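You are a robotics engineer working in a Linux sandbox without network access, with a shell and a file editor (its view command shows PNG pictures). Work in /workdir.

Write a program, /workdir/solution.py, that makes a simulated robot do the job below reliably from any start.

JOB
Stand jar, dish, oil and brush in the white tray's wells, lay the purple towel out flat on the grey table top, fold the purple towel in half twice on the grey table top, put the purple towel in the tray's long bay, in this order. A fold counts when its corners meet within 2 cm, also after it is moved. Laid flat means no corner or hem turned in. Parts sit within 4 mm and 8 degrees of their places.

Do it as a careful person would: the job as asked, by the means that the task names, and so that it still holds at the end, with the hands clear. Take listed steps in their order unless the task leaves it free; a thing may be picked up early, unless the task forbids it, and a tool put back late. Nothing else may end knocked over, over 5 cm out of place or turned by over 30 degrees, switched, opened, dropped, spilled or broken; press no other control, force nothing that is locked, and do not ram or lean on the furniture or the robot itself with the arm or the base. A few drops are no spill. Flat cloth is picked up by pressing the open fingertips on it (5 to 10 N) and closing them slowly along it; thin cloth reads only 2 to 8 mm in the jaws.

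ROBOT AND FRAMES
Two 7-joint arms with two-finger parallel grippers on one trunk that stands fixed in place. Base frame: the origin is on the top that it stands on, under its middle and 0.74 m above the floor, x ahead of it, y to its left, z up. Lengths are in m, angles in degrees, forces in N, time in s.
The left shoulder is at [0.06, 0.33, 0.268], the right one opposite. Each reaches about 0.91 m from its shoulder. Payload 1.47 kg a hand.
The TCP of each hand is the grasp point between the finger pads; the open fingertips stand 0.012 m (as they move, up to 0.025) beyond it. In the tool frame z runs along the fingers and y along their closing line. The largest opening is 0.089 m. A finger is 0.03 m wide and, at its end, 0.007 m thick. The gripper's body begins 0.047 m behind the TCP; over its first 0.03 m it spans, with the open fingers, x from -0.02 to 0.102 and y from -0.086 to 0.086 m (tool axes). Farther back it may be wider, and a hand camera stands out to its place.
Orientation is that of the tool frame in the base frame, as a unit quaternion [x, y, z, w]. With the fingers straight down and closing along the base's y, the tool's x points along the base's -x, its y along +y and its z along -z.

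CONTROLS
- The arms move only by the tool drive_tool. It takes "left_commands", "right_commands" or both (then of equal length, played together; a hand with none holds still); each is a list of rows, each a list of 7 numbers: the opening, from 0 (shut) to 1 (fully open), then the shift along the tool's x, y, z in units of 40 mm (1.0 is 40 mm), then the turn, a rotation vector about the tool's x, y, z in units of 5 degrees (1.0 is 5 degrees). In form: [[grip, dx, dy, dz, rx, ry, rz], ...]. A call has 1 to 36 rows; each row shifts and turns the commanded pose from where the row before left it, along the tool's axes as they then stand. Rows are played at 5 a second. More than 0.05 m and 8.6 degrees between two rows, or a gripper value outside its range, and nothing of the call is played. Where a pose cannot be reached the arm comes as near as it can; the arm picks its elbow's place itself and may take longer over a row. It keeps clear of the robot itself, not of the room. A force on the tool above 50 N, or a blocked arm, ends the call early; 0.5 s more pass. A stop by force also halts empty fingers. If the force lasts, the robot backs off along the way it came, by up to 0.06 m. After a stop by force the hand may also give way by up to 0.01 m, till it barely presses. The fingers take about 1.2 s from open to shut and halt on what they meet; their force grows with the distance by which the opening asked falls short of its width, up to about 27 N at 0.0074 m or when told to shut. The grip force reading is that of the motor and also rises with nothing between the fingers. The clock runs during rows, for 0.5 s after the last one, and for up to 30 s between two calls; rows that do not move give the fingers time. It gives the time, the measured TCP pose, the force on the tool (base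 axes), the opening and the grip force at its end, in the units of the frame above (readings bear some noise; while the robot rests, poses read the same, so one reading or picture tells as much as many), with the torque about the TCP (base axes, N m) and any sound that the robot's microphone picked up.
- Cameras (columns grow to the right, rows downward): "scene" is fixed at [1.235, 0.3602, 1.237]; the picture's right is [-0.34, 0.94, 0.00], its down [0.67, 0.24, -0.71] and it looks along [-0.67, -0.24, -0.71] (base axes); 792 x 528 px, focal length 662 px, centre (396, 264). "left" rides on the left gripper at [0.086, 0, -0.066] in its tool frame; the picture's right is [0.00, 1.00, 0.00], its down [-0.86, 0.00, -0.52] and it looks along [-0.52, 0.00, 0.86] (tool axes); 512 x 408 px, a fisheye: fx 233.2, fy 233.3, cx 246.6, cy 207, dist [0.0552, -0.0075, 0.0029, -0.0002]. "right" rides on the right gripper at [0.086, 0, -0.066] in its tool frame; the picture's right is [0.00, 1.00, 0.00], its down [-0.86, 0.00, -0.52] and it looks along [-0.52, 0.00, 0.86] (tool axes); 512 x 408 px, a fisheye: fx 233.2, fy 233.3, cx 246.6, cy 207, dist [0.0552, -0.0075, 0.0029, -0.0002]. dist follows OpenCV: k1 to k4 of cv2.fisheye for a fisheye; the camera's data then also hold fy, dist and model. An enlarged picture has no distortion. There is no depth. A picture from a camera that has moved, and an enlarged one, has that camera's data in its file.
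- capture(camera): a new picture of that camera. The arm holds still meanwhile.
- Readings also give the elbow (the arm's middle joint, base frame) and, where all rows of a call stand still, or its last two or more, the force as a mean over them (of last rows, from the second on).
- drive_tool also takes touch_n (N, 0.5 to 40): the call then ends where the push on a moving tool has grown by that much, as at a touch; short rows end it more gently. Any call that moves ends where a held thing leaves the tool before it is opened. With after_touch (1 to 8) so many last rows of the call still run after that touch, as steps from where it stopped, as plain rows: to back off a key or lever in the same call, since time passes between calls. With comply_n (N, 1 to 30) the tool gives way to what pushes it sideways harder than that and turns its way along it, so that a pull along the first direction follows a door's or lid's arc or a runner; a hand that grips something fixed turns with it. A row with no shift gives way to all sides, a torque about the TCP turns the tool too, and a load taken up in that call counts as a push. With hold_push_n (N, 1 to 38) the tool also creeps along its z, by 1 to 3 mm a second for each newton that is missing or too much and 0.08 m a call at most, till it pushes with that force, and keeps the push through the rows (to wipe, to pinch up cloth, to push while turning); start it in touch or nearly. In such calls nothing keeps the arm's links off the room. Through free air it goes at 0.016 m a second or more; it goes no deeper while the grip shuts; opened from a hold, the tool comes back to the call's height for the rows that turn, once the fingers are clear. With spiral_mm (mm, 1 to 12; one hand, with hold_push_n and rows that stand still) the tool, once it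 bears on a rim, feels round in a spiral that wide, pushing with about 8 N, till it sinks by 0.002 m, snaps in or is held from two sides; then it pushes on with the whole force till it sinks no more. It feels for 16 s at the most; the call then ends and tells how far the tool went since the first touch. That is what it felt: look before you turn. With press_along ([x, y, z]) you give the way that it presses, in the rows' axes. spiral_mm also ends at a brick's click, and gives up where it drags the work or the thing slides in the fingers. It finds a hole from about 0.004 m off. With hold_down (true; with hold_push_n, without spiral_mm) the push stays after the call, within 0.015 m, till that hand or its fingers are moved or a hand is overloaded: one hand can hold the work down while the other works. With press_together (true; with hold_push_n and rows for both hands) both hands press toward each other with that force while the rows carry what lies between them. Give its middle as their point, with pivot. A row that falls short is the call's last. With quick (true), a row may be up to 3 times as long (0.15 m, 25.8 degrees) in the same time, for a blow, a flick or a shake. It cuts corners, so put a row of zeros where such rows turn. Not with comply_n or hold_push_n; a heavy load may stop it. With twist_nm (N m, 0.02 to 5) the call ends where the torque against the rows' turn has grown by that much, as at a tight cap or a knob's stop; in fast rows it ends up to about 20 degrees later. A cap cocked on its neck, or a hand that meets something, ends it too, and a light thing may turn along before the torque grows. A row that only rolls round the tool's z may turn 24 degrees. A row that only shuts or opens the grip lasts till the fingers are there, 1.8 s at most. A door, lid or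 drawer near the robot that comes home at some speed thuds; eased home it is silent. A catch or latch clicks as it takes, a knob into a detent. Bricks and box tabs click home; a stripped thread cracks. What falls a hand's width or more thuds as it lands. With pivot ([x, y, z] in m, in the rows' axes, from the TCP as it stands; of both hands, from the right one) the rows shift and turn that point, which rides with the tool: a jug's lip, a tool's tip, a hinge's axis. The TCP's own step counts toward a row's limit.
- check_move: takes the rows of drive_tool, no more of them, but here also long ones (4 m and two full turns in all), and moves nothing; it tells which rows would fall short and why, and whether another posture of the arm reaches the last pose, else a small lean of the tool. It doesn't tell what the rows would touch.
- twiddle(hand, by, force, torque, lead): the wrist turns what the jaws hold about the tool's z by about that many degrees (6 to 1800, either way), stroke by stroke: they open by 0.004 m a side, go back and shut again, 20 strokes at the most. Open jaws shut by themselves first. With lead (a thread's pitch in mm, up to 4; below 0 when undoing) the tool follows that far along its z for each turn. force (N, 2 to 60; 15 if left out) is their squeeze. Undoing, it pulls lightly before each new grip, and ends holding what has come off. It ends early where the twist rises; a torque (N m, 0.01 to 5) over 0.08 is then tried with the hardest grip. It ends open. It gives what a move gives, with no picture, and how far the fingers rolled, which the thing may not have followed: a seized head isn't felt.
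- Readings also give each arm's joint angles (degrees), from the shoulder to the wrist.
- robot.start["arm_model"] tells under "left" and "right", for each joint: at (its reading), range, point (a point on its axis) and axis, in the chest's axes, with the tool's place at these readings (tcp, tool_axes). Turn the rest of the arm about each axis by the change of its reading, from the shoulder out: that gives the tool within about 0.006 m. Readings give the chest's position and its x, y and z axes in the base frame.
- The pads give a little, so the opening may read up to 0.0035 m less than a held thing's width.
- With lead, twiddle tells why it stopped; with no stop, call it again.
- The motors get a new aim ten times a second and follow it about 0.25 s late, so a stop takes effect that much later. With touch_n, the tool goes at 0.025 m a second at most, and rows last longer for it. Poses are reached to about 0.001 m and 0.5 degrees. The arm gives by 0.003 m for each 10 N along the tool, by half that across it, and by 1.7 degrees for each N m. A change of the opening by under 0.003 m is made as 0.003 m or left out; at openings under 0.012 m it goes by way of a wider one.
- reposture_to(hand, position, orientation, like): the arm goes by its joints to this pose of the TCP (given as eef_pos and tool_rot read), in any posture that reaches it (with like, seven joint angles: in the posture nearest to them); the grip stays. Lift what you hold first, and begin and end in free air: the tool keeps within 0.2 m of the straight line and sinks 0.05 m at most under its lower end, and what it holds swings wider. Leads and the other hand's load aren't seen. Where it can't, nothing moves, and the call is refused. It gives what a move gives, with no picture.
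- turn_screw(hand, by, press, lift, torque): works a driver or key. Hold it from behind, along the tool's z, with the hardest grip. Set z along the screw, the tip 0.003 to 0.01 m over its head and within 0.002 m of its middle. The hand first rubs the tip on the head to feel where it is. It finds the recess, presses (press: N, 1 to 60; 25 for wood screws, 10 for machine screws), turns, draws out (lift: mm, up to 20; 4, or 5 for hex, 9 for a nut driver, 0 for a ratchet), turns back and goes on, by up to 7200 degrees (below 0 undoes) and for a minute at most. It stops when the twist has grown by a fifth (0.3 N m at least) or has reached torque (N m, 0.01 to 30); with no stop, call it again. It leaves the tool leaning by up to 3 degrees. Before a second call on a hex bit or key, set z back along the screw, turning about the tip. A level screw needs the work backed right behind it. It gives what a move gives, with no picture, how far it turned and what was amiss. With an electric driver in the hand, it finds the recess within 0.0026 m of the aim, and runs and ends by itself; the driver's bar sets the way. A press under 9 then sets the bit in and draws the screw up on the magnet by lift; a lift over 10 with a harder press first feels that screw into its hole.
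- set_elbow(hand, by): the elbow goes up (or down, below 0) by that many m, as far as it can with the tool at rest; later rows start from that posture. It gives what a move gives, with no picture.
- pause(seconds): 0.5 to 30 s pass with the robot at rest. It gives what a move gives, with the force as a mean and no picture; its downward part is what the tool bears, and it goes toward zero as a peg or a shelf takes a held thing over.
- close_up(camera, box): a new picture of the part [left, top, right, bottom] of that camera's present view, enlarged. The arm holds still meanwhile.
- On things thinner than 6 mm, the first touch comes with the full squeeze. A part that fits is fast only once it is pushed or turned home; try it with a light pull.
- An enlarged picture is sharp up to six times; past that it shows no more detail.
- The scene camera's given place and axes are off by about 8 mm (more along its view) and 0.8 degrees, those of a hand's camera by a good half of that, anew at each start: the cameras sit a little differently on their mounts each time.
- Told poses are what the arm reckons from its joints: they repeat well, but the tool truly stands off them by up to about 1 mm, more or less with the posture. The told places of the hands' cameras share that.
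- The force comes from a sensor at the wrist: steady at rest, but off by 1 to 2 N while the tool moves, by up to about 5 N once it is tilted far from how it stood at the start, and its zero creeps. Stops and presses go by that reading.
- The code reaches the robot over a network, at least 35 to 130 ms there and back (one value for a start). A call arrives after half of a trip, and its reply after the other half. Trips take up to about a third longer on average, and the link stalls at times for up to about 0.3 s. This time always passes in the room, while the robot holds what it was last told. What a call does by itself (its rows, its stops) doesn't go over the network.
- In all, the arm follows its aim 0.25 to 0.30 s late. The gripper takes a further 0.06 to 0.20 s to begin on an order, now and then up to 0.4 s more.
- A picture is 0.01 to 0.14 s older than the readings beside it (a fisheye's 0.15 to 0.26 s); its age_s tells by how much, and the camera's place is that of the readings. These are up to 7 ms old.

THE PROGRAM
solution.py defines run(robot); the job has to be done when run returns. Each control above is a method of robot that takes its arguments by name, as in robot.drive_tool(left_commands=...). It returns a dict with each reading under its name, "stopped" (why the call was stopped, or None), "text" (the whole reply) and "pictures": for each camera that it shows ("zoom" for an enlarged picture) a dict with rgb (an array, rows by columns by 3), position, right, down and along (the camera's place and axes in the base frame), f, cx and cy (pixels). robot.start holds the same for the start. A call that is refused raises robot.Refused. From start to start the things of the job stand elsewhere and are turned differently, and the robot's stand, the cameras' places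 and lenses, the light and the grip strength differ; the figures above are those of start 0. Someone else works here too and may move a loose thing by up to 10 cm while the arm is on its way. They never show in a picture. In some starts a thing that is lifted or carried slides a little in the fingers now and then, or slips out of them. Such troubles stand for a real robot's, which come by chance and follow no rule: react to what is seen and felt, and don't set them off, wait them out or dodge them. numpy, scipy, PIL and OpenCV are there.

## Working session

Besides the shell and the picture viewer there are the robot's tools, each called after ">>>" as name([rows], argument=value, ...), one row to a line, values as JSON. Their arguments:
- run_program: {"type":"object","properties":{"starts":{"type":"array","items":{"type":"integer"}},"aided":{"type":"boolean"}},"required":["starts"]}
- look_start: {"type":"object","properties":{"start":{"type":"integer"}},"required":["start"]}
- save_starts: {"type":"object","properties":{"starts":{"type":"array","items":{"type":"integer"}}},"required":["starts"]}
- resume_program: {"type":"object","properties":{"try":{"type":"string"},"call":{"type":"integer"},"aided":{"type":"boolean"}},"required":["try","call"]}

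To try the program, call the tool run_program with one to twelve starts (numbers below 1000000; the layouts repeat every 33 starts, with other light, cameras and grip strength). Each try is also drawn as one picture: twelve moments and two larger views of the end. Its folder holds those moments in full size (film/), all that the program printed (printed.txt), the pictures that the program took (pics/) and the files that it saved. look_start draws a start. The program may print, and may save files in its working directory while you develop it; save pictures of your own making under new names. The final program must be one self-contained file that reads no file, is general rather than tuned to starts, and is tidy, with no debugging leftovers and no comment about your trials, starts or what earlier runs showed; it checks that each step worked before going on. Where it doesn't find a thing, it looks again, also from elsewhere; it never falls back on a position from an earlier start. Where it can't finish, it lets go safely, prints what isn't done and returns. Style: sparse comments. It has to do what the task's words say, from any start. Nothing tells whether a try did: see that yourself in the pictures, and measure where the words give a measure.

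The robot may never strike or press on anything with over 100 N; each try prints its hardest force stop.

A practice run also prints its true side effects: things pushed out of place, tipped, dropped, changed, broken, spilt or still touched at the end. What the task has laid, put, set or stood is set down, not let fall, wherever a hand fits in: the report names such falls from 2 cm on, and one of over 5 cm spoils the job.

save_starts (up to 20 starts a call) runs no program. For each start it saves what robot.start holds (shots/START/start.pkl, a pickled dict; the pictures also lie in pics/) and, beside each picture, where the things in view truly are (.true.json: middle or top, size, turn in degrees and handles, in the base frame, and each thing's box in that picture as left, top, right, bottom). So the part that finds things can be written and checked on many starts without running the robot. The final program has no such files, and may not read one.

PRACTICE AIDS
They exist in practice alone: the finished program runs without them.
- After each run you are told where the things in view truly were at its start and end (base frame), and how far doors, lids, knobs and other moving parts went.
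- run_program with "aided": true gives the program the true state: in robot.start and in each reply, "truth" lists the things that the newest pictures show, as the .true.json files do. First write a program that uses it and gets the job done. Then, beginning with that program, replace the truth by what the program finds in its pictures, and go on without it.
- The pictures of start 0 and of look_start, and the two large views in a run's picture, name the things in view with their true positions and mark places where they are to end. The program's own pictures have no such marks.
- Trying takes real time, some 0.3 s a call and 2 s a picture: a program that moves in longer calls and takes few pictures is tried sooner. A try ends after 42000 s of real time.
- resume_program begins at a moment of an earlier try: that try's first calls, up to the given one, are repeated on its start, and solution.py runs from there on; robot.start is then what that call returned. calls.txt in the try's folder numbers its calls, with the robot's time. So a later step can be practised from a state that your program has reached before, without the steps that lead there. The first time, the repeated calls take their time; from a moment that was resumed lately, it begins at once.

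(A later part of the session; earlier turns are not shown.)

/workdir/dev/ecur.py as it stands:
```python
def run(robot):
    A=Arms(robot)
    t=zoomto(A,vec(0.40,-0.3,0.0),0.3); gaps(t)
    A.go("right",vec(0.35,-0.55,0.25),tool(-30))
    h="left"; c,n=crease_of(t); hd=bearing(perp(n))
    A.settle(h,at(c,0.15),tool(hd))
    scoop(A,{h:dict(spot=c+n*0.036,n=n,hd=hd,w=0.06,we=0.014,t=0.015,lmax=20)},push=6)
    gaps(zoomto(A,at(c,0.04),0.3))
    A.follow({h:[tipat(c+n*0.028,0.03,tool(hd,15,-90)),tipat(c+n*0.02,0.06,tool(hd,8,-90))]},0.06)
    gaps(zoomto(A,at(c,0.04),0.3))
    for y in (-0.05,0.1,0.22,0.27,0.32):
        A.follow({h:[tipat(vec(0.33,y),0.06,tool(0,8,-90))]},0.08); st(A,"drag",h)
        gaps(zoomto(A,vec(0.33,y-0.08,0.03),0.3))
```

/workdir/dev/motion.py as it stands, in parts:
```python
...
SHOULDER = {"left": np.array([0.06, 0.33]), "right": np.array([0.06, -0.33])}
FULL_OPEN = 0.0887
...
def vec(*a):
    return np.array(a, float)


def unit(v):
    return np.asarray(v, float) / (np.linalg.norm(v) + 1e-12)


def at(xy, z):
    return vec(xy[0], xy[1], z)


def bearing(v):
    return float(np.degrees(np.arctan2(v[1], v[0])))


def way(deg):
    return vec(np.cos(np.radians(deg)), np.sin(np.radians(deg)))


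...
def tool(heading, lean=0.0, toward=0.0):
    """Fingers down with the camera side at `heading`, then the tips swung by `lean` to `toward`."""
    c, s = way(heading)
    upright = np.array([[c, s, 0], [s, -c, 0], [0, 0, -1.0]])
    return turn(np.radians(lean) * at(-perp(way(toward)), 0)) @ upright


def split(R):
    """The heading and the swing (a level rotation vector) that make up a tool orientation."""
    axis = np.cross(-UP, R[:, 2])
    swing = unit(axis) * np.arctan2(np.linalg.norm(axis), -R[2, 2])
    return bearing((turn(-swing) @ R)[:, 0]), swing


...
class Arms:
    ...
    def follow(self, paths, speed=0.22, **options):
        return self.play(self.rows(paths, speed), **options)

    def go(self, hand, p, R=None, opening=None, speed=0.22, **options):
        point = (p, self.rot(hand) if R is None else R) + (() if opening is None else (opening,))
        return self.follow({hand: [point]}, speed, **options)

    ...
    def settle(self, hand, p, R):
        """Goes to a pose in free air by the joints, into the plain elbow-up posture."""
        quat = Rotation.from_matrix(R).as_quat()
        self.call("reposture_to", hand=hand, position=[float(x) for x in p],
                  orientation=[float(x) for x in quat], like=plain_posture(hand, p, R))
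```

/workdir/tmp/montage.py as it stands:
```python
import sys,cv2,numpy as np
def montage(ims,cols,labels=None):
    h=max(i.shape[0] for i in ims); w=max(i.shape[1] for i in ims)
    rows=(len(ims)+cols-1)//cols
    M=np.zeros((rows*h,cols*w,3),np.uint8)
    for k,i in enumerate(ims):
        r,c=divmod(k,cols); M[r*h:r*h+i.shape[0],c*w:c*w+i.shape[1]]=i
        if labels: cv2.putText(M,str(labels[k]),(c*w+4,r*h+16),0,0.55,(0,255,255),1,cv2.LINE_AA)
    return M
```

```bash
cd /workdir; cat dev/dbg.py; cat dev/ex.sh dev/mk.sh; cat tmp/show.py
```

```text
import time, pickle
np.set_printoptions(precision=4, suppress=True, linewidth=200)
def truth(o,n):
    for t in o.get('truth') or []:
        if t['name']==n: return t
def proj(c,P):
    d=np.array(P)-c['position']; x,y,z=d@c['right'],d@c['down'],d@c['along']
    return c['cx']+c['f']*x/z, c['cy']+c['f']*y/z
def zoomto(A,P,size,tag=''):
    c=SC[0]
    u,v=proj(c,P); w=size*c['f']/np.linalg.norm(np.array(P)-c['position'])*0.75
    box=[int(max(0,u-w)),int(max(0,v-w*2/3)),int(min(791,u+w)),int(min(527,v+w*2/3))]
    o=A.robot.close_up(camera='scene',box=box)
    t=truth(o,'purple towel')
    if t: print(tag,'TOWEL',t['centre'],'top',t['top_z'],'open',t['lies_open'])
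    return t
SC=[dict(position=vec(1.235,0.3602,1.237),right=vec(-0.3351,0.9422,0),down=vec(0.6661,0.2369,-0.7073),along=vec(-0.6664,-0.237,-0.707),f=661.6,cx=396,cy=264)]
def st(A,tag,*hs):
    s=A.state
    print(tag,'t',s['time'],s.get('stopped') and s['stopped'][:60],*[(h,s[h+'_eef_pos'],'F',s[h+'_wrist_force'],'w',s[h+'_grip_width'],'j',s[h+'_joint angles']) for h in hs])
def pinch(A,h,xy,heading,w=0.05,push=8,lean=0,toward=0,steps=8,z=0.08):
    R=tool(heading,lean,toward)
    A.follow({h:[(at(xy,z),R,w),(at(xy,0.042),R,w)]})
    A.go(h,at(xy,0.005),touch_n=3); st(A,'touch',h)
    A.fingers({h:0},steps=steps,rest=2,hold_push_n=push); st(A,'closed',h)
    return A.width(h)>0.002
def topview(A,h,xy,z=0.3,heading=0):
    R=tool(heading,25,heading)
    cam=R@vec(0.086,0,-0.066)
    A.go(h,at(xy,z+0.1)-cam,R)
    o=A.robot.capture(camera=h)
    t=truth(o,'purple towel')
    if t: print('TOP',t['centre'],'own',t['own_corners'],'top',t['top_z'],'open',t['lies_open'])
    return t
def purple0(rgb):
    f=rgb.astype(np.float32)+4
    r,g,b=f[...,0],f[...,1],f[...,2]
    return (np.minimum(r/g-1,(b/g-1)/1.6)).astype(np.float32)
def outline0(pic,z=0.004):
    v=View(pic); G=Grid((0.0,-0.66),(0.7,0.3),0.001)
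    m=(v.sample(G.points(z),purple0(cv2.GaussianBlur(v.rgb,(0,0),0.7)))>0.12).astype(np.uint8)
    cs,_=cv2.findContours(m,cv2.RETR_EXTERNAL,cv2.CHAIN_APPROX_NONE)
    return G.metres(max(cs,key=cv2.contourArea)[:,0])
def corner0(P,c):
    i=int(np.argmin(np.linalg.norm(P-c[:2],axis=1))); n=len(P)
    return [unit(P[(i+s*45)%n]-P[(i+s*10)%n]) for s in (1,-1)]
def edgepinch(A,h,c,e,o,pref,s=0.022,inset=0.008,**kw):
    n=perp(e); n=n if n@o>0 else -n
    hd=min((bearing(e),bearing(-e)),key=lambda a:abs(wrap(a-pref)))
    print('edgepinch',c,e,n,hd)
    pinch(A,h,c[:2]+s*e+inset*n,hd,**kw); return hd
def lay2(A,yl,yr,Rl,Rr,length,x0,x1,speed=0.15):
    zt=length+0.045
    pts=[(x0,zt),(x0-0.04,zt-0.045),(x1+0.03,0.05),(x1,0.034)]
    A.follow({'left':[(vec(x,yl,z),Rl) for x,z in pts],'right':[(vec(x,yr,z),Rr) for x,z in pts]},speed); st(A,'laid','left','right')
def letgo(A,hs,w=0.04):
    A.fingers({h:w for h in hs},steps=3,rest=1)
    A.follow({h:[(A.pos(h)+vec(0,0,0.09),A.rot(h))] for h in hs})
def pinch2(A,spots,push=8,steps=8,z0=0.031):
    A.follow({h:[(at(xy,0.09),R,w),(at(xy,z0),R,w)] for h,(xy,R,w) in spots.items()}); st(A,'down',*spots)
    A.fingers({h:0 for h in spots},steps=steps,rest=2,hold_push_n=push); st(A,'closed',*spots)
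def jaws(A,h):
    A.robot.close_up(camera=h,box=[186,200,306,320])
def gaps(t):
    C=np.array(t['own_corners']); print('  corners mm',np.round(C*1000).astype(int).tolist(),'spread %.0f'%(1000*np.linalg.norm(C[:,None,:2]-C[None,:,:2],axis=-1).max()))
def gaps0(t):
    C=np.array(t['own_corners']); print('  gaps mm',{f'{i}{j}':(np.round((C[i]-C[j])*1000).astype(int).tolist()) for i in range(4) for j in range(i) if np.linalg.norm(C[i]-C[j])<0.08})
def sweep_pose(spot,n,hd,lean,w,z):
    """TCP so that the inner pad's tip is at spot, height z"""
    R=tool(hd,lean,bearing(n)); y=R[:,1]*np.sign(R[:2,1]@n)
    return at(spot,z)-y*w/2-R[:,2]*tip_reach(w),R
def sweep(A,specs,push=8,steps=10):
    # spec: spot (inner pad), n, heading, w0, w_end, lean0, lean1, z, pin
    A.follow({h:[(sweep_pose(s['spot'],s['n'],s['hd'],s['l0'],s['w'],0.07)[0],tool(s['hd'],s['l0'],bearing(s['n'])),s['w']),sweep_pose(s['spot'],s['n'],s['hd'],s['l0'],s['w'],s['z']+0.001)] for h,s in specs.items()}); st(A,'down',*specs)
    P={}
    for h,s in specs.items():
        P[h]=[]
        for k in range(1,steps+1):
            f=k/steps; w=s['w']*(1-f); we=max(w,s['we'])
            l=s['l0']+(s['l1']-s['l0'])*((s['w']-we)/(s['w']-s['we']))**2
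            p,R=sweep_pose(s['spot']-s['n']*(1-s['pin'])*(s['w']-we)/2,s['n'],s['hd'],l,we,s['z']+0.001)
            P[h].append((p,R,w))
        P[h]+=[P[h][-1]]*2
    A.follow(P,hold_push_n=push); st(A,'closed',*specs)
def tipat(p,z,R): return at(p,z)-R[:,2]*0.025,R
def scoop(A,specs,push=8,steps=10):
    # spot, n, hd, w, we (closed width), t (pile under inner finger), lmax
    def pose(s,w,dz=0):
        w=max(w,s['we']); l=min(np.degrees(np.arcsin(min(1,s['t']/(w+0.007)))),s['lmax'])
        p,R=sweep_pose(s['spot'],s['n'],s['hd'],l,w,(w+0.007)*np.sin(np.radians(l))+dz); return p,R
    A.follow({h:[pose(s,s['w'],0.06)+(s['w'],),pose(s,s['w'],0.001)] for h,s in specs.items()}); st(A,'down',*specs)
    P={h:[pose(s,s['w']*(1-k/steps),0.001)+(s['w']*(1-k/steps),) for k in list(range(1,steps+1))+[steps]*2] for h,s in specs.items()}
    A.follow(P,hold_push_n=push); st(A,'closed',*specs)
def release(A,hs,w):
    A.fingers({h:w for h in hs},steps=2,rest=2)
    A.follow({h:[(A.pos(h)-A.rot(h)[:,2]*0.04,A.rot(h)),(A.pos(h)-A.rot(h)[:,2]*0.04+UP*0.08,tool(split(A.rot(h))[0]))] for h in hs},0.1)
def fold1(A,C,D=0.030,s=0.024):
    e=unit(C[3]-C[0]); n=perp(e); n=n if n[0]<0 else -n
    hd={'left':bearing(e),'right':bearing(-e)}
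    E={'left':e,'right':-e}; far={'left':C[0],'right':C[3]}; near={'left':C[1],'right':C[2]}
    A.settle('right',at(far['right'],0.15),tool(hd['right']));A.settle('left',at(far['left'],0.15),tool(hd['left']))
    scoop(A,{h:dict(spot=far[h]+s*E[h]+n*D,n=n,hd=hd[h],w=0.048,we=0.008,t=0.004,lmax=20) for h in HANDS})
    back=bearing(-n)
    p0={h:far[h]+s*E[h]+n*(D-0.004) for h in HANDS}; p1={h:near[h]+s*E[h]-n*(D-0.005) for h in HANDS}
    prof=[(0.05,0.035,-10,0.001),(0.22,0.075,0,0.002),(0.5,0.10,3,0.003),(0.78,0.07,5,0.003),(0.98,0.035,5,0.003),(1,0.014,5,0.002)]
    def path(h,prof): return [tipat(p0[h]+(p1[h]-p0[h])*f-E[h]*sx,z,tool(hd[h],l,back)) for f,z,l,sx in prof]
    A.follow({h:path(h,prof) for h in HANDS},0.1); st(A,'end',*HANDS)
    gaps(zoomto(A,vec(0.40,-0.2,0.0),0.45))
    release(A,HANDS,0.022)
    t=zoomto(A,vec(0.40,-0.2,0.0),0.4); gaps(t); return t
def fold2(A,C,s=0.04,D=0.036,short=0.03,lean=25,apex=0.16,zend=0.024):
    a=(C[2]+C[3])/2; b=(C[0]+C[1])/2
    n=unit(b-a); e=-perp(n)
    hd=bearing(e); h='right'
    A.go('left',vec(0.35,0.3,0.25),tool(-20))
    scoop(A,{'right':dict(spot=a+e*s+n*D,n=n,hd=hd,w=0.054,we=0.014,t=0.008,lmax=22)})
    p0=a+e*s+n*(D-0.007); p1=b+e*s-n*short
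    back=bearing(-n)
    prof=[(0.04,0.045,-15),(0.22,0.72*apex,0),(0.5,apex,0.4*lean),(0.75,0.7*apex,0.8*lean),(0.93,0.055,lean),(1,zend,lean)]
    def path(prof): return [tipat(p0+(p1-p0)*f,z,tool(hd,l,back)) for f,z,l in prof]
    A.follow({'right':path(prof[:3])},0.1); st(A,'mid','right')
    zoomto(A,vec(0.40,-0.15,0.05),0.35)
    A.follow({'right':path(prof[3:])},0.1); st(A,'end','right')
    gaps(zoomto(A,vec(0.40,-0.1,0.0),0.3))
    release(A,['right'],0.03)
    t=zoomto(A,vec(0.40,-0.1,0.0),0.3); gaps(t); return t
def own(t): return np.array(t['own_corners'])[:,:2]
def fold2r(A,C,s=0.04,D=0.036,short=0.028,lean=50,apex=0.16,zend=0.022,lmax=30):
    b=(C[2]+C[3])/2; a=(C[0]+C[1])/2
    n=unit(b-a); e=perp(n)
    hd=bearing(e); h='right'
    A.go('left',vec(0.35,0.35,0.25),tool(0))
    A.settle(h,at(a,0.15),tool(hd))
    scoop(A,{'right':dict(spot=a+e*s+n*D,n=n,hd=hd,w=0.054,we=0.014,t=0.008,lmax=lmax)})
    p0=a+e*s+n*(D-0.007); p1=b+e*s-n*short
    back=bearing(-n)
    prof=[(0.04,0.045,-20),(0.22,0.72*apex,0),(0.5,apex,0.4*lean),(0.75,0.7*apex,0.8*lean),(0.93,0.055,lean),(1,zend,lean)]
    def path(prof): return [tipat(p0+(p1-p0)*f,z,tool(hd,l,back)) for f,z,l in prof]
    A.follow({'right':path(prof)},0.1); st(A,'end','right')
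    gaps(zoomto(A,at(b-n*0.07+e*0.06,0.03),0.3))
    R=A.rot(h); y=R[:,1]*np.sign(R[2,1])
    A.go(h,A.pos(h)+y*0.009,R,0.024,speed=0.03); A.fingers({h:0.024},rest=1)
    A.follow({h:[(A.pos(h)-A.rot(h)[:,2]*0.04,A.rot(h)),(A.pos(h)-A.rot(h)[:,2]*0.04+UP*0.08,tool(hd))]},0.1)
    t=zoomto(A,at(b-n*0.07+e*0.06,0.0),0.25); gaps(t); return t
def unhand(A,h,w):
    R=A.rot(h); y=R[:,1]*np.sign(R[2,1])
    A.go(h,A.pos(h)+y*(w-A.width(h))/2,R,w,speed=0.03); A.fingers({h:w},rest=1)
    A.follow({h:[(A.pos(h)-R[:,2]*0.04,R),(A.pos(h)-R[:,2]*0.04+UP*0.08,tool(split(R)[0]))]},0.1)
def fold2b(A,C,s=0.055,D=0.036,short=0.028,lean=50,apex=0.16,zend=0.022,lmax=30,drag=0.06):
    a=(C[2]+C[3])/2; b=(C[0]+C[1])/2
    n=unit(b-a); e=-perp(n)
    hd=bearing(e); h='right'
    A.go('left',vec(0.35,0.35,0.25),tool(0))
    A.settle(h,at(a,0.15),tool(hd))
    scoop(A,{'right':dict(spot=a+e*s+n*D,n=n,hd=hd,w=0.054,we=0.010,t=0.009,lmax=lmax)})
    p0=a+e*s+n*(D-0.007)
    if drag:
        A.follow({h:[tipat(p0-n*0.005,0.022,tool(hd,lmax,bearing(n))),tipat(p0-n*drag,0.022,tool(hd,lmax,bearing(n)))]},0.06)
        p0=p0-n*drag
        t=zoomto(A,vec(0.40,-0.25,0.0),0.4); gaps(t); C=own(t); b=(C[0]+C[1])/2
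    p1=b+e*s-n*short
    back=bearing(-n)
    prof=[(0.04,0.045,-20),(0.22,0.72*apex,0),(0.5,apex,0.4*lean),(0.75,0.8*apex,0.8*lean),(0.93,zend+0.035,lean),(1,zend,lean)]
    def path(prof): return [tipat(p0+(p1-p0)*f,z,tool(hd,l,back)) for f,z,l in prof]
    A.follow({'right':path(prof)},0.1); st(A,'end','right')
    gaps(zoomto(A,at(b-n*0.07+e*0.06,0.03),0.3))
    unhand(A,h,0.024)
    A.go('right',vec(0.35,-0.5,0.25),tool(0))
    t=zoomto(A,at(b-n*0.07+e*0.06,0.0),0.25); gaps(t); return t
def carryB(A,t,s=0.075,D=0.04,lmax=35,lean=40):
    C=own(t); K=np.array(t['corners'])[:,:2]; K=K[np.argsort(K[:,0])]
    near=K[:2][np.argsort(-K[:2,1])]; e=unit(near[1]-near[0]); n=perp(e); c=C.mean(0); h='left'
    c=c+n*np.min((C-c)@n)
    hd=bearing(-e)
    hd=bearing(e)
    A.settle(h,at(c+e*s,0.15),tool(hd))
    scoop(A,{h:dict(spot=c+e*s+n*D,n=n,hd=hd,w=0.06,we=0.018,t=0.013,lmax=lmax)})
    zoomto(A,at(c+n*0.06+e*0.08,0.02),0.3)
    p=c+e*s
    A.follow({h:[tipat(p+n*0.035,0.05,tool(hd,lmax,bearing(n))),tipat(p+n*0.06,0.11,tool(hd,15,bearing(n))),tipat(p+n*0.07,0.17,tool(hd))]},0.1); st(A,'up',h)
    gaps(zoomto(A,at(p+n*0.07,0.1),0.3))
    u=vec(np.sin(np.radians(-98)),-np.cos(np.radians(-98))); bay=vec(0.276,0.243)
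    n2=perp(u); e2=-perp(n2)
    hd2=bearing(e2)
    print('n2',n2,'e2',e2)
    def T(d,z,l): return tipat(bay-n2*d+e2*(s-0.104),z,tool(hd2,l,bearing(n2)))
    A.follow({h:[T(-0.05,0.17,0)]},0.15); st(A,'over',h)
    gaps(zoomto(A,at(bay,0.1),0.4))
    A.follow({h:[T(-0.05,0.125,10),T(-0.02,0.10,20),T(0.015,0.06,lean),T(0.035,0.03,lean),T(0.036,0.017,lean)]},0.08); st(A,'laid',h)
    gaps(zoomto(A,at(bay,0.03),0.4))
    unhand(A,h,0.034)
    t=zoomto(A,at(bay,0.03),0.35); gaps(t); print(t)
def gather(A,h,c,hd,w=0.08,push=9,t=0.014):
    R=tool(hd)
    A.follow({h:[(at(c,0.11),R,w),(at(c,t+tip_reach(w)),R,w)]},0.12); st(A,'down',h)
    P=[(at(c,t+tip_reach(w*f)),R,w*f) for f in list(np.linspace(1,0,15))+[0,0]]
    A.follow({h:P},hold_push_n=push); st(A,'closed',h)
def spread(A,h,c,hd,floor,w=0.08,t=0.014):
    R=tool(hd); w0=A.width(h)
    A.go(h,at(c,floor+t+0.025),R,speed=0.06); st(A,'set',h)
    A.opening[h]=w0
    A.follow({h:[(at(c,floor+t+tip_reach(x)),R,x) for x in list(np.linspace(w0,w,10))+[w,w]]}); st(A,'spread',h)
    A.go(h,at(c,0.15),speed=0.1)
def crease_of(t):
    C=own(t).mean(0); K=np.array(t['corners'])[:,:2]; d=np.linalg.norm(K-C,axis=1); o=np.argsort(d)
    c=K[o[2:]].mean(0); return c,unit(K[o[:2]].mean(0)-c)
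def carryC(A,h,t,to,n2,D=0.04,tt=0.015,lmax=40,lean=40,push=8,side=-1):
    c,n=crease_of(t); hd=bearing(side*perp(n))
    A.go(h,at(c,0.15),tool(hd))
    scoop(A,{h:dict(spot=c+n*D,n=n,hd=hd,w=D+0.024,we=0.014,t=tt,lmax=lmax)},push=push)
    gaps(zoomto(A,at(c+n*0.08,0.02),0.25))
    b=bearing(n)
    A.follow({h:[tipat(c+n*0.035,0.05,tool(hd,lmax,b)),tipat(c+n*0.07,0.14,tool(hd,20,b)),tipat(c+n*0.11,0.21,tool(hd))]},0.1); st(A,'up',h)
    gaps(zoomto(A,at(c+n*0.1,0.11),0.3))
    hd2=bearing(side*perp(n2))
    def T(d,z,l): return tipat(to-n2*d,z,tool(hd2,l,bearing(n2)))
    A.follow({h:[T(-0.07,0.21,0),T(-0.06,0.19,10),T(-0.02,0.155,20),T(0.03,0.10,lean),T(0.065,0.04,lean),T(0.072,0.014,lean)]},0.1); st(A,'laid',h)
    unhand(A,h,0.04)
    A.go(h,at(to-n2*0.2,0.2))
    t=zoomto(A,at(to,0.01),0.25); gaps(t); return t
def spine_of(t):
    C=own(t).mean(0); K=np.array(t['corners'])[:,:2]; i=int(np.argmin(np.linalg.norm(K-C,axis=1)))
    nb=[K[(i+1)%4],K[(i-1)%4]]; nb.sort(key=lambda p:np.linalg.norm(p-K[i]))
    a0,a1=nb[0],K[(i+2)%4]; c=(a0+a1)/2; n=perp(unit(a1-a0)); n=n if n@(K[i]-c)>0 else -n
    return c,n
def carryA(A,h,t,to,n2,floor=0.004,D=0.042,tt=0.016,lmax=40,lean=50,push=8,side=-1,zc=0.14):
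    c,n=spine_of(t); hd=bearing(side*perp(n)); print('spine',c,n,hd)
    A.settle(h,at(c,0.15),tool(hd))
    scoop(A,{h:dict(spot=c+n*D,n=n,hd=hd,w=D+0.024,we=0.014,t=tt,lmax=lmax)},push=push)
    gaps(zoomto(A,at(c+n*0.07,0.02),0.25))
    b=bearing(n)
    A.follow({h:[tipat(c+n*0.033,0.04,tool(hd,lmax,b)),tipat(c+n*0.045,zc,tool(hd,lean,b))]},0.08); st(A,'up',h)
    gaps(zoomto(A,at(c+n*0.07,0.08),0.3))
    hd2=bearing(side*perp(n2))
    def T(d,z,l): return tipat(to-n2*d,z+floor,tool(hd2,l,bearing(n2)))
    A.follow({h:[T(-0.03,zc,lean)]},0.12); st(A,'over',h)
    gaps(zoomto(A,at(to,0.08),0.35))
    A.follow({h:[T(-0.025,0.11,lean),T(0.01,0.07,lean),T(0.034,0.035,lean),T(0.036,0.014,lean)]},0.06); st(A,'laid',h)
    gaps(zoomto(A,at(to,0.01),0.3))
    unhand(A,h,0.04)
    A.go(h,A.pos(h)+UP*0.1)
    t=zoomto(A,at(to,0.01),0.3); gaps(t); return t
def hem_of(t):
    C=own(t); c=C.mean(0); K=np.array(t['corners'])[:,:2]; i=int(np.argmin(np.linalg.norm(K-c,axis=1)))
    nb=[K[(i+1)%4],K[(i-1)%4]]; nb.sort(key=lambda p:np.linalg.norm(p-K[i]))
    n=unit(nb[1]-K[i]+K[(i+2)%4]-nb[0]); e=perp(n); e=e if e@(nb[0]-c)>0 else -e
    return c+n*np.max((C-c)@n),n,e
def carryD(A,h,t,to,n2,floor=0.004,s=0.05,inset=0.012,w=0.06,tt=0.014,push=9,side=1):
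    c,n,e=hem_of(t); hd=bearing(side*perp(n)); print('hem',c,n,e,hd)
    p=c+e*s+n*(inset+w/2)
    A.settle(h,at(p,0.15),tool(hd))
    gather(A,h,p,hd,w,push,tt)
    gaps(zoomto(A,at(p,0.02),0.25))
    A.follow({h:[tipat(p+n*0.01,0.06,tool(hd)),tipat(p+n*0.06,0.15,tool(hd)),tipat(p+n*0.07,0.2,tool(hd))]},0.1); st(A,'up',h)
    gaps(zoomto(A,at(p+n*0.07,0.11),0.3))
    hd2=bearing(side*perp(n2)); e2=perp(n2)*np.sign(perp(n)@e)
    def T(d,z,l=0): return tipat(to-n2*d+e2*(s-0.069),z+floor,tool(hd2,l,bearing(n2)))
    A.follow({h:[T(-0.08,0.2)]},0.12); st(A,'over',h)
    gaps(zoomto(A,at(to,0.1),0.35))
    A.follow({h:[T(-0.08,0.165),T(-0.03,0.135),T(0.03,0.085),T(0.062,0.045)]},0.08); st(A,'laid',h)
    gaps(zoomto(A,at(to,0.01),0.3))
    spread(A,h,T(0.055,0)[0][:2],hd2,floor,w+0.005,tt+0.002)
    A.go(h,A.pos(h)+UP*0.1)
    t=zoomto(A,at(to,0.01),0.3); gaps(t); return t
def dragC(A,h,t,legs,final,floor=0.004,D=0.036,tt=0.015,lmax=30,lean=30,push=6,side=-1,zc=0.09,L=0.115,Lflat=0.135,look=True):
    c,n=crease_of(t); hd=bearing(side*perp(n))
    A.settle(h,at(c,0.15),tool(hd))
    scoop(A,{h:dict(spot=c+n*D,n=n,hd=hd,w=D+0.024,we=0.014,t=tt,lmax=lmax)},push=push)
    P=c+n*(D-0.008+Lflat); th=bearing(-n)
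    def T(P,th,z,L,l): return tipat(P+way(th)*L,z,tool(bearing(side*perp(-way(th))),l,th+180))
    A.follow({h:[T(P,th,0.03,Lflat,lmax),T(P,th,zc,L,lean)]},0.06)
    gaps(zoomto(A,at(P,0.04),0.3))
    for Q in legs:
        th2=th+wrap((bearing(Q-P) if np.ndim(Q) else Q)-th)
        W=[T(P,a,zc,L,lean) for a in np.linspace(th,th2,2+int(abs(th2-th)/8))[1:]]; th=th2
        if np.ndim(Q): P=Q; W.append(T(P,th,zc,L,lean))
        A.follow({h:W},0.08); st(A,'leg',h)
        gaps(zoomto(A,at(P,0.04),0.35))
    A.follow({h:[T(final,th,0.04,Lflat-0.003,lean),T(final,th,0.014+floor,Lflat,lean)]},0.06); st(A,'laid',h)
    unhand(A,h,0.04)
    A.go(h,A.pos(h)+UP*0.1)
    t=zoomto(A,at(P,0.01),0.35); gaps(t); return t
def tips(spot,n,hd,gap,zi,zo):
    """inner pad tip at (spot,zi); outer finger `gap` away (level), lowest point at zo"""
    l=np.arctan2(zi-zo,gap)
    for _ in range(5): l=np.arctan2(zi-zo-0.007*max(np.sin(l),0),gap)
    w=gap/np.cos(l)
    p,R=sweep_pose(spot,n,hd,np.degrees(l),w,zi); return p,R,w
#!/bin/bash
# usage: ex.sh 'python body lines'
cd /workdir; printf 'def run(robot):\n    A=Arms(robot)\n%s\n' "$(echo "$1" | sed 's/^/    /')" > dev/ecur.py; dev/mk.sh dev/motion.py dev/cam.py dev/dbg.py dev/ecur.py
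#!/bin/bash
cd /workdir; cat "$@" > solution.py; python3 -c "import ast;ast.parse(open('solution.py').read())"; date
import sys,glob,os; sys.path.insert(0,'/workdir/tmp')
from montage import *
# usage: show.py rundir [filter] [cols] [scale] [from] [to]
d=sys.argv[1]
if d=='last': d=sorted(glob.glob('/workdir/runs/*'))[-1]
flt=sys.argv[2] if len(sys.argv)>2 else ''
cols=int(sys.argv[3]) if len(sys.argv)>3 else 3
sc=float(sys.argv[4]) if len(sys.argv)>4 else 0.6
fs=[f for f in sorted(glob.glob(d+'/pics/*.png'),key=lambda f:int(os.path.basename(f).split('_')[0])) if not os.path.basename(f).startswith('000_') and any(x in os.path.basename(f) for x in flt.split(','))]
if len(sys.argv)>5: fs=fs[int(sys.argv[5]):int(sys.argv[6]) if len(sys.argv)>6 else None]
print(len(fs),'pictures')
cv2.imwrite('/workdir/tmp/a.jpg',montage([cv2.resize(cv2.imread(f),None,fx=sc,fy=sc,interpolation=cv2.INTER_AREA) for f in fs],cols,[os.path.basename(f)[:-4] for f in fs]))
```

View /workdir/start0/pics/000_scene.png

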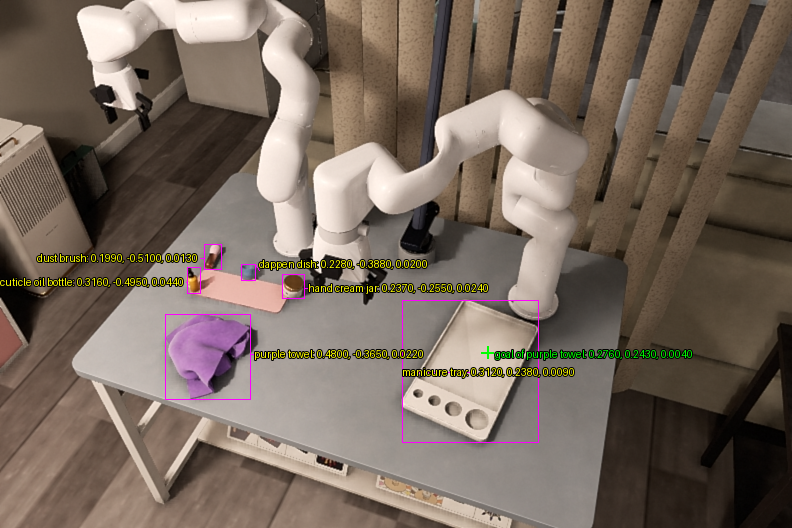

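```bash
cd /workdir; cat shots/0/pics/000_scene.true.json | python3 -m json.tool --compact | head -c 5000; echo; ls shots/0/pics; cat start0/pics/000_scene.json; cat runs/028_start0/printed.txt | tail -30
```

```text
{"time_s":0.0,"things":[{"name":"manicure tray","centre":[0.312,0.238,0.009],"size":[0.2,0.35,0.018],"yaw":-98.0,"tilt":0,"foot_top_z":[0.0,0.018],"box":[402,300,538,442]},{"name":"hand cream jar","centre":[0.237,-0.255,0.024],"size":[0.05,0.05,0.038],"yaw":22.0,"tilt":13,"foot_top_z":[-0.002,0.05],"box":[282,274,304,298]},{"name":"dappen dish","centre":[0.228,-0.388,0.02],"size":[0.036,0.036,0.03],"yaw":-107.0,"tilt":20,"foot_top_z":[-0.002,0.042],"box":[241,264,255,280]},{"name":"cuticle oil bottle","centre":[0.316,-0.495,0.044],"size":[0.026,0.026,0.076],"yaw":0.0,"tilt":0,"foot_top_z":[0.006,0.082],"box":[187,267,200,293]},{"name":"dust brush","centre":[0.199,-0.51,0.013],"size":[0.029,0.029,0.076],"yaw":-85.0,"tilt":86,"foot_top_z":[-0.009,0.035],"box":[204,244,221,269]},{"name":"purple towel","centre":[0.48,-0.365,0.022],"corners":[[0.403,-0.446,0.005],[0.48,-0.478,0.003],[0.597,-0.316,0.003],[0.4,-0.291,0.027]],"top_z":0.053,"own_corners":[[0.4,-0.291,0.027],[0.607,-0.33,0.004],[0.48,-0.478,0.003],[0.477,-0.289,0.007]],"lies_open":0.27,"box":[165,314,250,399]},{"name":"grey table top","top":[0.225,-0.05,0.0],"size":[1.18,0.78],"yaw":90.0},{"name":"tray's long bay","top":[0.276,0.243,0.004],"size":[0.19,0.266],"yaw":-98.0}]}

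000_left.json
000_left.png
000_left.true.json
000_right.json
000_right.png
000_right.true.json
000_scene.json
000_scene.png
000_scene.true.json
{"position": [1.235, 0.3602, 1.237], "right": [-0.3351, 0.9422, 0.0], "down": [0.6661, 0.2369, -0.7073], "along": [-0.6664, -0.237, -0.707], "f": 661.6, "cx": 396.0, "cy": 264.0, "age_s": 0.049} TOWEL [0.387, -0.304, 0.013] top 0.042 open 0.28
  corners mm [[326, -409, 16], [330, -397, 23], [335, -412, 3], [332, -413, 10]] spread 16
down t 190.0 None ('left', [0.3784, -0.2099, 0.0305], 'F', [0.0, 0.6, 0.4], 'w', 0.06, 'j', [54.3, 37.9, 4.5, 101.9, 7.0, 28.5, 57.6])
closed t 193.3 None ('left', [0.3798, -0.2298, 0.0342], 'F', [-0.1, 1.0, 6.4], 'w', 0.0133, 'j', [51.1, 38.7, 8.9, 103.5, 10.3, 20.2, 53.4])
 TOWEL [0.387, -0.307, 0.013] top 0.048 open 0.26
  corners mm [[326, -409, 16], [330, -397, 23], [335, -412, 3], [332, -413, 10]] spread 16
 TOWEL [0.387, -0.284, 0.026] top 0.086 open 0.23
  corners mm [[328, -384, 16], [331, -370, 23], [336, -387, 3], [334, -389, 10]] spread 19
drag t 198.3 None ('left', [0.3295, -0.0469, 0.0858], 'F', [0.3, -0.3, -0.3], 'w', 0.0109, 'j', [48.5, 8.3, 4.6, 134.9, 8.4, 30.9, 46.2])
 TOWEL [0.338, -0.107, 0.029] top 0.092 open 0.23
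  corners mm [[282, -209, 16], [283, -194, 23], [293, -212, 3], [290, -213, 10]] spread 21
drag t 201.1 None ('left', [0.3297, 0.1038, 0.0847], 'F', [0.1, 0.3, -0.3], 'w', 0.0109, 'j', [39.7, -10.0, -1.7, 156.2, 11.8, 29.2, 28.1])
 TOWEL [0.333, 0.043, 0.028] top 0.091 open 0.23
  corners mm [[267, -52, 16], [270, -37, 23], [277, -56, 3], [274, -57, 10]] spread 20
drag t 203.6 None ('left', [0.3306, 0.2228, 0.0845], 'F', [0.5, -0.3, -0.3], 'w', 0.0109, 'j', [30.6, -22.2, -14.4, 166.0, 4.0, 33.1, 13.6])
 TOWEL [0.331, 0.157, 0.035] top 0.091 open 0.25
  corners mm [[259, 67, 15], [262, 81, 21], [269, 61, 3], [266, 61, 9]] spread 21
drag t 205.2 None ('left', [0.3306, 0.2738, 0.0845], 'F', [0.0, -0.1, -0.1], 'w', 0.0109, 'j', [24.2, -25.0, -19.6, 167.2, -0.1, 36.0, 6.3])
 TOWEL [0.329, 0.216, 0.033] top 0.091 open 0.22
  corners mm [[254, 139, 43], [256, 149, 43], [262, 124, 22], [262, 129, 37]] spread 26
drag t 206.8 None ('left', [0.3294, 0.3231, 0.0848], 'F', [0.3, -0.1, -0.5], 'w', 0.0109, 'j', [17.6, -26.6, -24.1, 167.3, -4.8, 37.9, -0.4])
 TOWEL [0.328, 0.262, 0.031] top 0.091 open 0.23
  corners mm [[253, 175, 20], [254, 188, 27], [261, 166, 7], [261, 167, 14]] spread 23
```

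```bash
cd /workdir; cat > dev/e19.py <<'EOF'
def run(robot):
    A=Arms(robot); D=[]
    def shot(cam,tag,box=None):
        o=robot.capture(camera=cam) if box is None else robot.close_up(camera=cam,box=box)
        D.append(dict(tag=tag,cam=cam,pic=o['pictures'][cam if box is None else 'zoom'],truth=o.get('truth'),state=dict(A.state)))
        return o
    def hover(h,xy,z,hd):
        R=tool(hd); A.follow({h:[(at(xy,z),R,FULL_OPEN)]*3})
    A.settle('left',vec(0.25,0.50,0.33),tool(40)); A.settle('right',vec(0.2,-0.62,0.33),tool(-60))
    o=shot('scene','scene')
    T={t['name']:t for t in o['truth']}
    tray=vec(*T['manicure tray']['centre'][:2])
    for z,hd in ((0.30,-90),(0.2,0),(0.28,90)):
        hover('left',tray,z,hd); shot('left','tray')
    t=T['manicure tray']; u=vec(-np.sin(np.radians(t['yaw'])),np.cos(np.radians(t['yaw'])))
    hover('left',tray+u*0.13,0.14,0); shot('left','wells'); shot('left','wells',[96,40,396,340])
    A.go('left',vec(0.25,0.55,0.33),tool(40))
    for xy,z,hd in (((0.27,-0.38),0.25,-90),((0.27,-0.38),0.25,0),((0.27,-0.38),0.25,90)):
        hover('right',xy,z,hd); shot('right','items')
    for n in ('hand cream jar','dappen dish','cuticle oil bottle','dust brush'):
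        if n not in T: continue
        c=vec(*T[n]['centre'][:2]); az=bearing(c-SHOULDER['right'])
        if np.linalg.norm(c-SHOULDER['right'])<0.2: c=SHOULDER['right']+way(az)*0.2
        for d in (-45,45):
            hover('right',c,0.16,az+d); shot('right',n,[146,60,346,260])
    hover('right',(0.48,-0.36),0.28,0); shot('right','towel')
    p=SHOULDER['right']+unit(tray-SHOULDER['right'])*0.56
    for z,hd in ((0.30,150),(0.25,60),(0.3,-30)):
        hover('right',p,z,hd); shot('right','tray')
    pickle.dump(D,open('views.pkl','wb'))
    print('time',A.state['time'])
EOF
dev/mk.sh dev/motion.py dev/cam.py dev/dbg.py dev/e19.py
```

```text
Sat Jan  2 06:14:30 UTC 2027
```

>>> run_program(starts=[0,1,2,3], aided=true)

```text
start 0: the program ran to its end; ended at 76 s after 43 calls; force stops 0; side effects: none; picture: runs/029_start0/film.png
truly, at the start (base frame, m): manicure tray middle [0.312, 0.238, 0.009], turned -98.0 degrees; hand cream jar middle [0.237, -0.255, 0.024], turned 22.0 degrees; dappen dish middle [0.228, -0.388, 0.02], turned -107.0 degrees; cuticle oil bottle middle [0.316, -0.495, 0.044], turned 0.0 degrees; dust brush middle [0.199, -0.51, 0.013], turned -85.0 degrees; purple towel middle [0.48, -0.365, 0.022], its own corners [[0.4, -0.291, 0.027], [0.607, -0.33, 0.004], [0.48, -0.478, 0.003], [0.477, -0.289, 0.007]], 27% lying open; grey table top top [0.225, -0.05, 0.0], turned 90.0 degrees; tray's long bay top [0.276, 0.243, 0.004], turned -98.0 degrees
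truly, at the end (base frame, m): manicure tray middle [0.312, 0.238, 0.009], turned -98.0 degrees; hand cream jar middle [0.237, -0.255, 0.024], turned 22.0 degrees; dappen dish middle [0.228, -0.388, 0.02], turned -107.0 degrees; cuticle oil bottle middle [0.316, -0.495, 0.044], turned 0.0 degrees; dust brush middle [0.199, -0.51, 0.013], turned -85.0 degrees; purple towel middle [0.48, -0.365, 0.022], its own corners [[0.4, -0.291, 0.027], [0.607, -0.33, 0.004], [0.48, -0.478, 0.003], [0.477, -0.289, 0.007]], 27% lying open; grey table top top [0.225, -0.05, 0.0], turned 90.0 degrees; tray's long bay top [0.276, 0.243, 0.004], turned -98.0 degrees
time 75.8

start 1: the program ran to its end; ended at 74 s after 43 calls; force stops 0; side effects: none; picture: runs/029_start1/film.png
truly, at the start (base frame, m): manicure tray middle [0.381, 0.318, 0.009], turned 128.0 degrees; hand cream jar middle [0.305, -0.239, 0.024], turned 135.0 degrees; dappen dish middle [0.221, -0.237, 0.019], turned -144.0 degrees; cuticle oil bottle middle [0.24, -0.321, 0.044], turned -180.0 degrees; dust brush middle [0.353, -0.425, 0.012], turned 86.0 degrees; purple towel middle [0.481, -0.392, 0.022], its own corners [[0.407, -0.31, 0.027], [0.61, -0.367, 0.004], [0.471, -0.505, 0.003], [0.484, -0.315, 0.007]], 27% lying open; grey table top top [0.225, -0.05, 0.0], turned 90.0 degrees; tray's long bay top [0.41, 0.34, 0.004], turned 128.0 degrees; care board middle [0.265, -0.37, 0.003], turned 90.0 degrees
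truly, at the end (base frame, m): manicure tray middle [0.381, 0.318, 0.009], turned 128.0 degrees; hand cream jar middle [0.305, -0.239, 0.024], turned 135.0 degrees; dappen dish middle [0.221, -0.237, 0.019], turned -144.0 degrees; cuticle oil bottle middle [0.24, -0.321, 0.044], turned -180.0 degrees; dust brush middle [0.353, -0.425, 0.012], turned 86.0 degrees; purple towel middle [0.481, -0.392, 0.022], its own corners [[0.407, -0.31, 0.027], [0.61, -0.367, 0.004], [0.471, -0.505, 0.003], [0.484, -0.315, 0.007]], 27% lying open; grey table top top [0.225, -0.05, 0.0], turned 90.0 degrees; tray's long bay top [0.41, 0.34, 0.004], turned 128.0 degrees
time 73.5

start 2: the program ran to its end; ended at 72 s after 43 calls; force stops 0; side effects: none; picture: runs/029_start2/film.png
truly, at the start (base frame, m): manicure tray middle [0.451, 0.306, 0.009], turned 164.0 degrees; hand cream jar middle [0.268, -0.288, 0.025], turned 87.0 degrees; dappen dish middle [0.299, -0.407, 0.021], turned 96.0 degrees; cuticle oil bottle middle [0.247, -0.351, 0.044], turned 55.0 degrees; dust brush middle [0.174, -0.485, 0.012], turned 73.0 degrees; purple towel middle [0.473, -0.371, 0.022], its own corners [[0.4, -0.289, 0.027], [0.603, -0.349, 0.004], [0.461, -0.484, 0.003], [0.477, -0.295, 0.007]], 28% lying open; grey table top top [0.225, -0.05, 0.0], turned 90.0 degrees; tray's long bay top [0.461, 0.341, 0.004], turned 164.0 degrees; care board middle [0.263, -0.373, 0.003], turned 87.0 degrees
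truly, at the end (base frame, m): manicure tray middle [0.451, 0.306, 0.009], turned 164.0 degrees; hand cream jar middle [0.268, -0.288, 0.025], turned 87.0 degrees; dappen dish middle [0.299, -0.407, 0.021], turned 96.0 degrees; cuticle oil bottle middle [0.247, -0.351, 0.044], turned 55.0 degrees; dust brush middle [0.174, -0.485, 0.012], turned 73.0 degrees; purple towel middle [0.473, -0.371, 0.022], its own corners [[0.4, -0.289, 0.027], [0.603, -0.349, 0.004], [0.461, -0.484, 0.003], [0.477, -0.295, 0.007]], 28% lying open; grey table top top [0.225, -0.05, 0.0], turned 90.0 degrees; tray's long bay top [0.461, 0.341, 0.004], turned 164.0 degrees
time 72.3

start 3: the program ran to its end; ended at 80 s after 43 calls; force stops 0; side effects: none; picture: runs/029_start3/film.png
truly, at the start (base frame, m): manicure tray middle [0.359, 0.288, 0.009], turned -176.0 degrees; hand cream jar middle [0.303, -0.252, 0.024], turned 85.0 degrees; dappen dish middle [0.298, -0.496, 0.021], turned -130.0 degrees; cuticle oil bottle middle [0.29, -0.441, 0.044], turned -80.0 degrees; dust brush middle [0.214, -0.353, 0.038], turned 13.0 degrees; purple towel middle [0.45, -0.299, 0.022], its own corners [[0.372, -0.222, 0.027], [0.578, -0.267, 0.004], [0.447, -0.412, 0.003], [0.449, -0.222, 0.007]], 27% lying open; grey table top top [0.225, -0.05, 0.0], turned 90.0 degrees; tray's long bay top [0.357, 0.324, 0.004], turned -176.0 degrees
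truly, at the end (base frame, m): manicure tray middle [0.359, 0.288, 0.009], turned -176.0 degrees; hand cream jar middle [0.303, -0.252, 0.024], turned 85.0 degrees; dappen dish middle [0.298, -0.496, 0.021], turned -130.0 degrees; cuticle oil bottle middle [0.29, -0.441, 0.044], turned -80.0 degrees; dust brush middle [0.214, -0.353, 0.038], turned 13.0 degrees; purple towel middle [0.45, -0.299, 0.022], its own corners [[0.372, -0.222, 0.027], [0.578, -0.267, 0.004], [0.447, -0.412, 0.003], [0.449, -0.222, 0.007]], 27% lying open; grey table top top [0.225, -0.05, 0.0], turned 90.0 degrees; tray's long bay top [0.357, 0.324, 0.004], turned -176.0 degrees
time 80.3
```

```bash
cd /workdir; ls runs | tail -5; ls runs/*_start1
```

```text
028_start0
029_start0
029_start1
029_start2
029_start3
calls.txt
film
film.png
pics
printed.txt
solution.py
views.pkl
```

```bash
cd /workdir; python3 tmp/show.py runs/029_start0 '' 5 0.75
```

```text
21 pictures
```

View /workdir/tmp/a.jpg

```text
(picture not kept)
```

```bash
cd /workdir; cat > tmp/base.py <<'EOF'
import pickle,glob,sys,time
exec(open('/workdir/dev/motion.py').read()); exec(open('/workdir/dev/cam.py').read())
np.set_printoptions(precision=4, suppress=True, linewidth=200)
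def load(p): return pickle.load(open(p,'rb'))
def tr(d,n):
    for t in d.get('truth') or []:
        if t['name']==n: return t
EOF
python3 - <<'EOF'
exec(open('tmp/base.py').read())
for s in (0,1,3):
  for d in load(f'runs/029_start{s}/views.pkl'):
    if d['cam']=='right' and d['tag'] not in('tray','towel'):
        S=d['state']; R=Rotation.from_quat(S['right_tool_rot']).as_matrix(); h,sw=split(R); p=vec(*S['right_eef_pos'])
        print(s,d['tag'][:10],p,'r %.3f az %.0f'%(np.linalg.norm(p[:2]-SHOULDER['right']),bearing(p[:2]-SHOULDER['right'])),'hd %.0f'%h,np.degrees(sw).round(),S['right_joint angles'])
print(load('shots/0/start.pkl')['arm_model']['right'])
EOF
grep -n "" runs/029_start0/calls.txt | sed -n 20,30p | cut -c1-400
```

```text
0 items [ 0.2696 -0.3794  0.2502] r 0.215 az -13 hd -90 [ 0.  0. -0.] [-58.2, -65.3, 29.3, 153.0, 26.4, 89.7, 45.0]
0 items [ 0.2703 -0.3805  0.2506] r 0.216 az -14 hd 1 [-0.  0.  0.] [-30.6, -56.5, 12.1, 154.5, 10.2, 81.6, -25.9]
0 items [ 0.2701 -0.3801  0.2489] r 0.216 az -13 hd 90 [ 0. -0.  0.] [-4.2, -56.0, -6.7, 155.2, -5.5, 80.4, -96.7]
0 hand cream [ 0.2631 -0.3466  0.2239] r 0.204 az -5 hd 62 [ 0.  1. -0.] [-6.2, -57.8, 1.3, 160.1, 1.0, 78.5, -67.7]
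0 hand cream [ 0.2581 -0.3216  0.2043] r 0.198 az 2 hd 63 [-0.  1.  0.] [-3.2, -58.9, 5.0, 163.4, 3.9, 76.7, -64.7]
0 dappen dis [ 0.2569 -0.3294  0.1984] r 0.197 az 0 hd 47 [-0.  2.  0.] [-5.0, -59.0, 4.7, 164.4, 3.8, 76.0, -51.0]
0 dappen dis [ 0.2542 -0.3487  0.1846] r 0.195 az -6 hd 41 [ 0.  1. -0.] [-5.4, -59.5, -0.4, 167.0, -0.1, 73.6, -46.3]
0 cuticle oi [ 0.3163 -0.4953  0.1596] r 0.305 az -33 hd -78 [ 0.  0. -0.] [-44.0, -28.2, 11.0, 154.8, 6.6, 53.4, 39.7]
0 cuticle oi [ 0.3162 -0.4952  0.1596] r 0.305 az -33 hd 12 [-0. -0.  0.] [-27.6, -28.2, -5.1, 155.2, -3.2, 52.8, -42.3]
0 dust brush [ 0.1992 -0.5099  0.1598] r 0.227 az -52 hd -97 [-0. -0.  0.] [-58.9, -49.6, 6.8, 167.3, 5.8, 62.1, 40.1]
0 dust brush [ 0.1991 -0.5103  0.1596] r 0.228 az -52 hd -7 [ 0. -0.  0.] [-39.1, -50.0, -13.6, 166.9, -11.4, 62.9, -35.3]
1 items [ 0.2697 -0.3801  0.2503] r 0.216 az -13 hd -90 [ 0.  0. -0.] [-57.9, -65.0, 29.2, 152.9, 26.0, 89.4, 45.3]
1 items [ 0.2698 -0.3805  0.2504] r 0.216 az -14 hd 0 [-0. -0.  0.] [-30.5, -56.8, 12.0, 154.8, 10.2, 81.5, -25.4]
1 items [ 0.2701 -0.3804  0.2502] r 0.216 az -13 hd 90 [ 0. -0.  0.] [-3.9, -55.7, -6.9, 154.9, -5.7, 80.6, -96.9]
1 hand cream [ 0.305  -0.2389  0.1601] r 0.261 az 20 hd -24 [ 0.  0. -0.] [-22.4, -50.5, 41.0, 160.1, 33.7, 66.4, 16.1]
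1 hand cream [ 0.3046 -0.2393  0.1596] r 0.261 az 20 hd 65 [-0. -0.  0.] [-3.2, -42.3, 23.5, 161.7, 18.1, 59.4, -60.2]
1 dappen dis [ 0.2696 -0.232   0.1574] r 0.231 az 25 hd 28 [-0.  1.  0.] [-3.4, -51.9, 28.1, 165.3, 24.1, 65.9, -24.0]
1 dappen dis [ 0.252  -0.2325  0.158 ] r 0.215 az 27 hd 50 [ 0.  1. -0.] [4.1, -55.4, 22.3, 167.9, 20.2, 67.4, -41.4]
1 cuticle oi [ 0.2515 -0.2372  0.1556] r 0.213 az 26 hd 44 [ 0.  1. -0.] [2.5, -55.7, 22.6, 168.3, 20.9, 67.9, -37.2]
1 cuticle oi [ 0.2634 -0.2484  0.155 ] r 0.219 az 22 hd 45 [ 0.  2. -0.] [0.3, -52.2, 20.8, 167.2, 18.8, 66.0, -39.8]
1 dust brush [ 0.3527 -0.4255  0.1603] r 0.308 az -18 hd -63 [ 0.  0. -0.] [-47.8, -30.9, 29.2, 153.9, 17.7, 55.1, 30.6]
1 dust brush [ 0.3529 -0.4252  0.1595] r 0.308 az -18 hd 27 [-0. -0.  0.] [-30.1, -27.9, 12.1, 154.6, 6.8, 52.9, -50.5]
3 items [ 0.2698 -0.3799  0.2488] r 0.216 az -13 hd -90 [-0.  0.  0.] [-57.6, -65.4, 29.4, 153.3, 26.1, 89.1, 45.3]
3 items [ 0.2706 -0.38    0.2505] r 0.216 az -13 hd 0 [ 0.  0. -0.] [-30.6, -56.2, 12.1, 154.4, 10.3, 81.7, -25.4]
3 items [ 0.2703 -0.38    0.2509] r 0.216 az -13 hd 90 [-0. -0.  0.] [-4.4, -56.1, -6.5, 155.0, -5.4, 80.5, -97.1]
3 hand cream [ 0.3023 -0.2518  0.1596] r 0.255 az 18 hd -27 [-0. -0.  0.] [-23.7, -52.3, 40.2, 161.4, 33.6, 67.0, 16.5]
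3 hand cream [ 0.3029 -0.2516  0.1592] r 0.255 az 18 hd 63 [ 0.  0. -0.] [-4.5, -43.4, 22.4, 162.5, 17.6, 60.0, -60.0]
3 dappen dis [ 0.2979 -0.496   0.1603] r 0.290 az -35 hd -80 [-0.  0.  0.] [-62.8, -35.3, 27.8, 156.9, 18.4, 56.7, 30.1]
3 dappen dis [ 0.298  -0.4959  0.1607] r 0.290 az -35 hd 10 [ 0. -0.  0.] [-45.1, -32.1, 10.0, 157.3, 6.8, 54.6, -50.8]
3 cuticle oi [ 0.2901 -0.4417  0.1594] r 0.256 az -26 hd -71 [ 0.  0. -0.] [-56.0, -45.5, 29.8, 161.8, 23.5, 62.1, 25.1]
3 cuticle oi [ 0.2896 -0.4411  0.1592] r 0.255 az -26 hd 19 [-0.  0.  0.] [-36.7, -41.4, 11.1, 163.1, 8.5, 58.1, -51.8]
3 dust brush [ 0.2576 -0.3599  0.1601] r 0.200 az -9 hd -53 [-0. -0.  0.] [-40.0, -65.9, 30.3, 169.5, 28.6, 74.9, 18.6]
3 dust brush [ 0.2576 -0.3595  0.1602] r 0.200 az -8 hd 37 [ 0.  0. -0.] [-19.7, -59.3, 11.2, 170.7, 10.5, 68.5, -54.6]
{'at': [-79.28, -15.15, -1.8, 114.68, -0.46, 80.49, 99.06], 'range': [[-175.0, 175.0], [-116.0, 118.0], [-175.0, 175.0], [-3.0, 181.0], [-175.0, 175.0], [-95.0, 178.0], [-175.0, 175.0]], 'point': [[0.06, -0.33, 0.0], [0.06, -0.33, 0.0], [0.0458, -0.2548, 0.2829], [0.0536, -0.3049, 0.2966], [0.1082, -0.6512, 0.3162], [0.1082, -0.6512, 0.3162], [0.1201, -0.7262, 0.2192]], 'axis': [[0.0, 0.0, 1.0], [0.9825, 0.186, 0.0], [-0.0486, 0.2567, 0.9653], [0.9877, 0.1562, 0.0082], [0.1553, -0.9738, -0.1658], [0.9875, 0.1575, 0.0003], [0.0002, 0.0006, -1.0]], 'slides': [False, False, False, False, False, False, False], 'tcp': [0.1202, -0.7261, 0.0694], 'tool_axes': [[-1.0, 0.0, -0.0002], [0.0, 1.0, 0.0006], [0.0002, 0.0006, -1.0]]}
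20:20 38.1 s drive_tool
21:21 38.2 s close_up
22:22 39.3 s drive_tool
23:23 39.4 s close_up
24:24 41.6 s drive_tool
25:25 41.8 s close_up
26:26 43.8 s drive_tool
27:27 43.9 s close_up
28:28 48.2 s drive_tool
29:29 48.3 s close_up
30:30 52.0 s drive_tool
```

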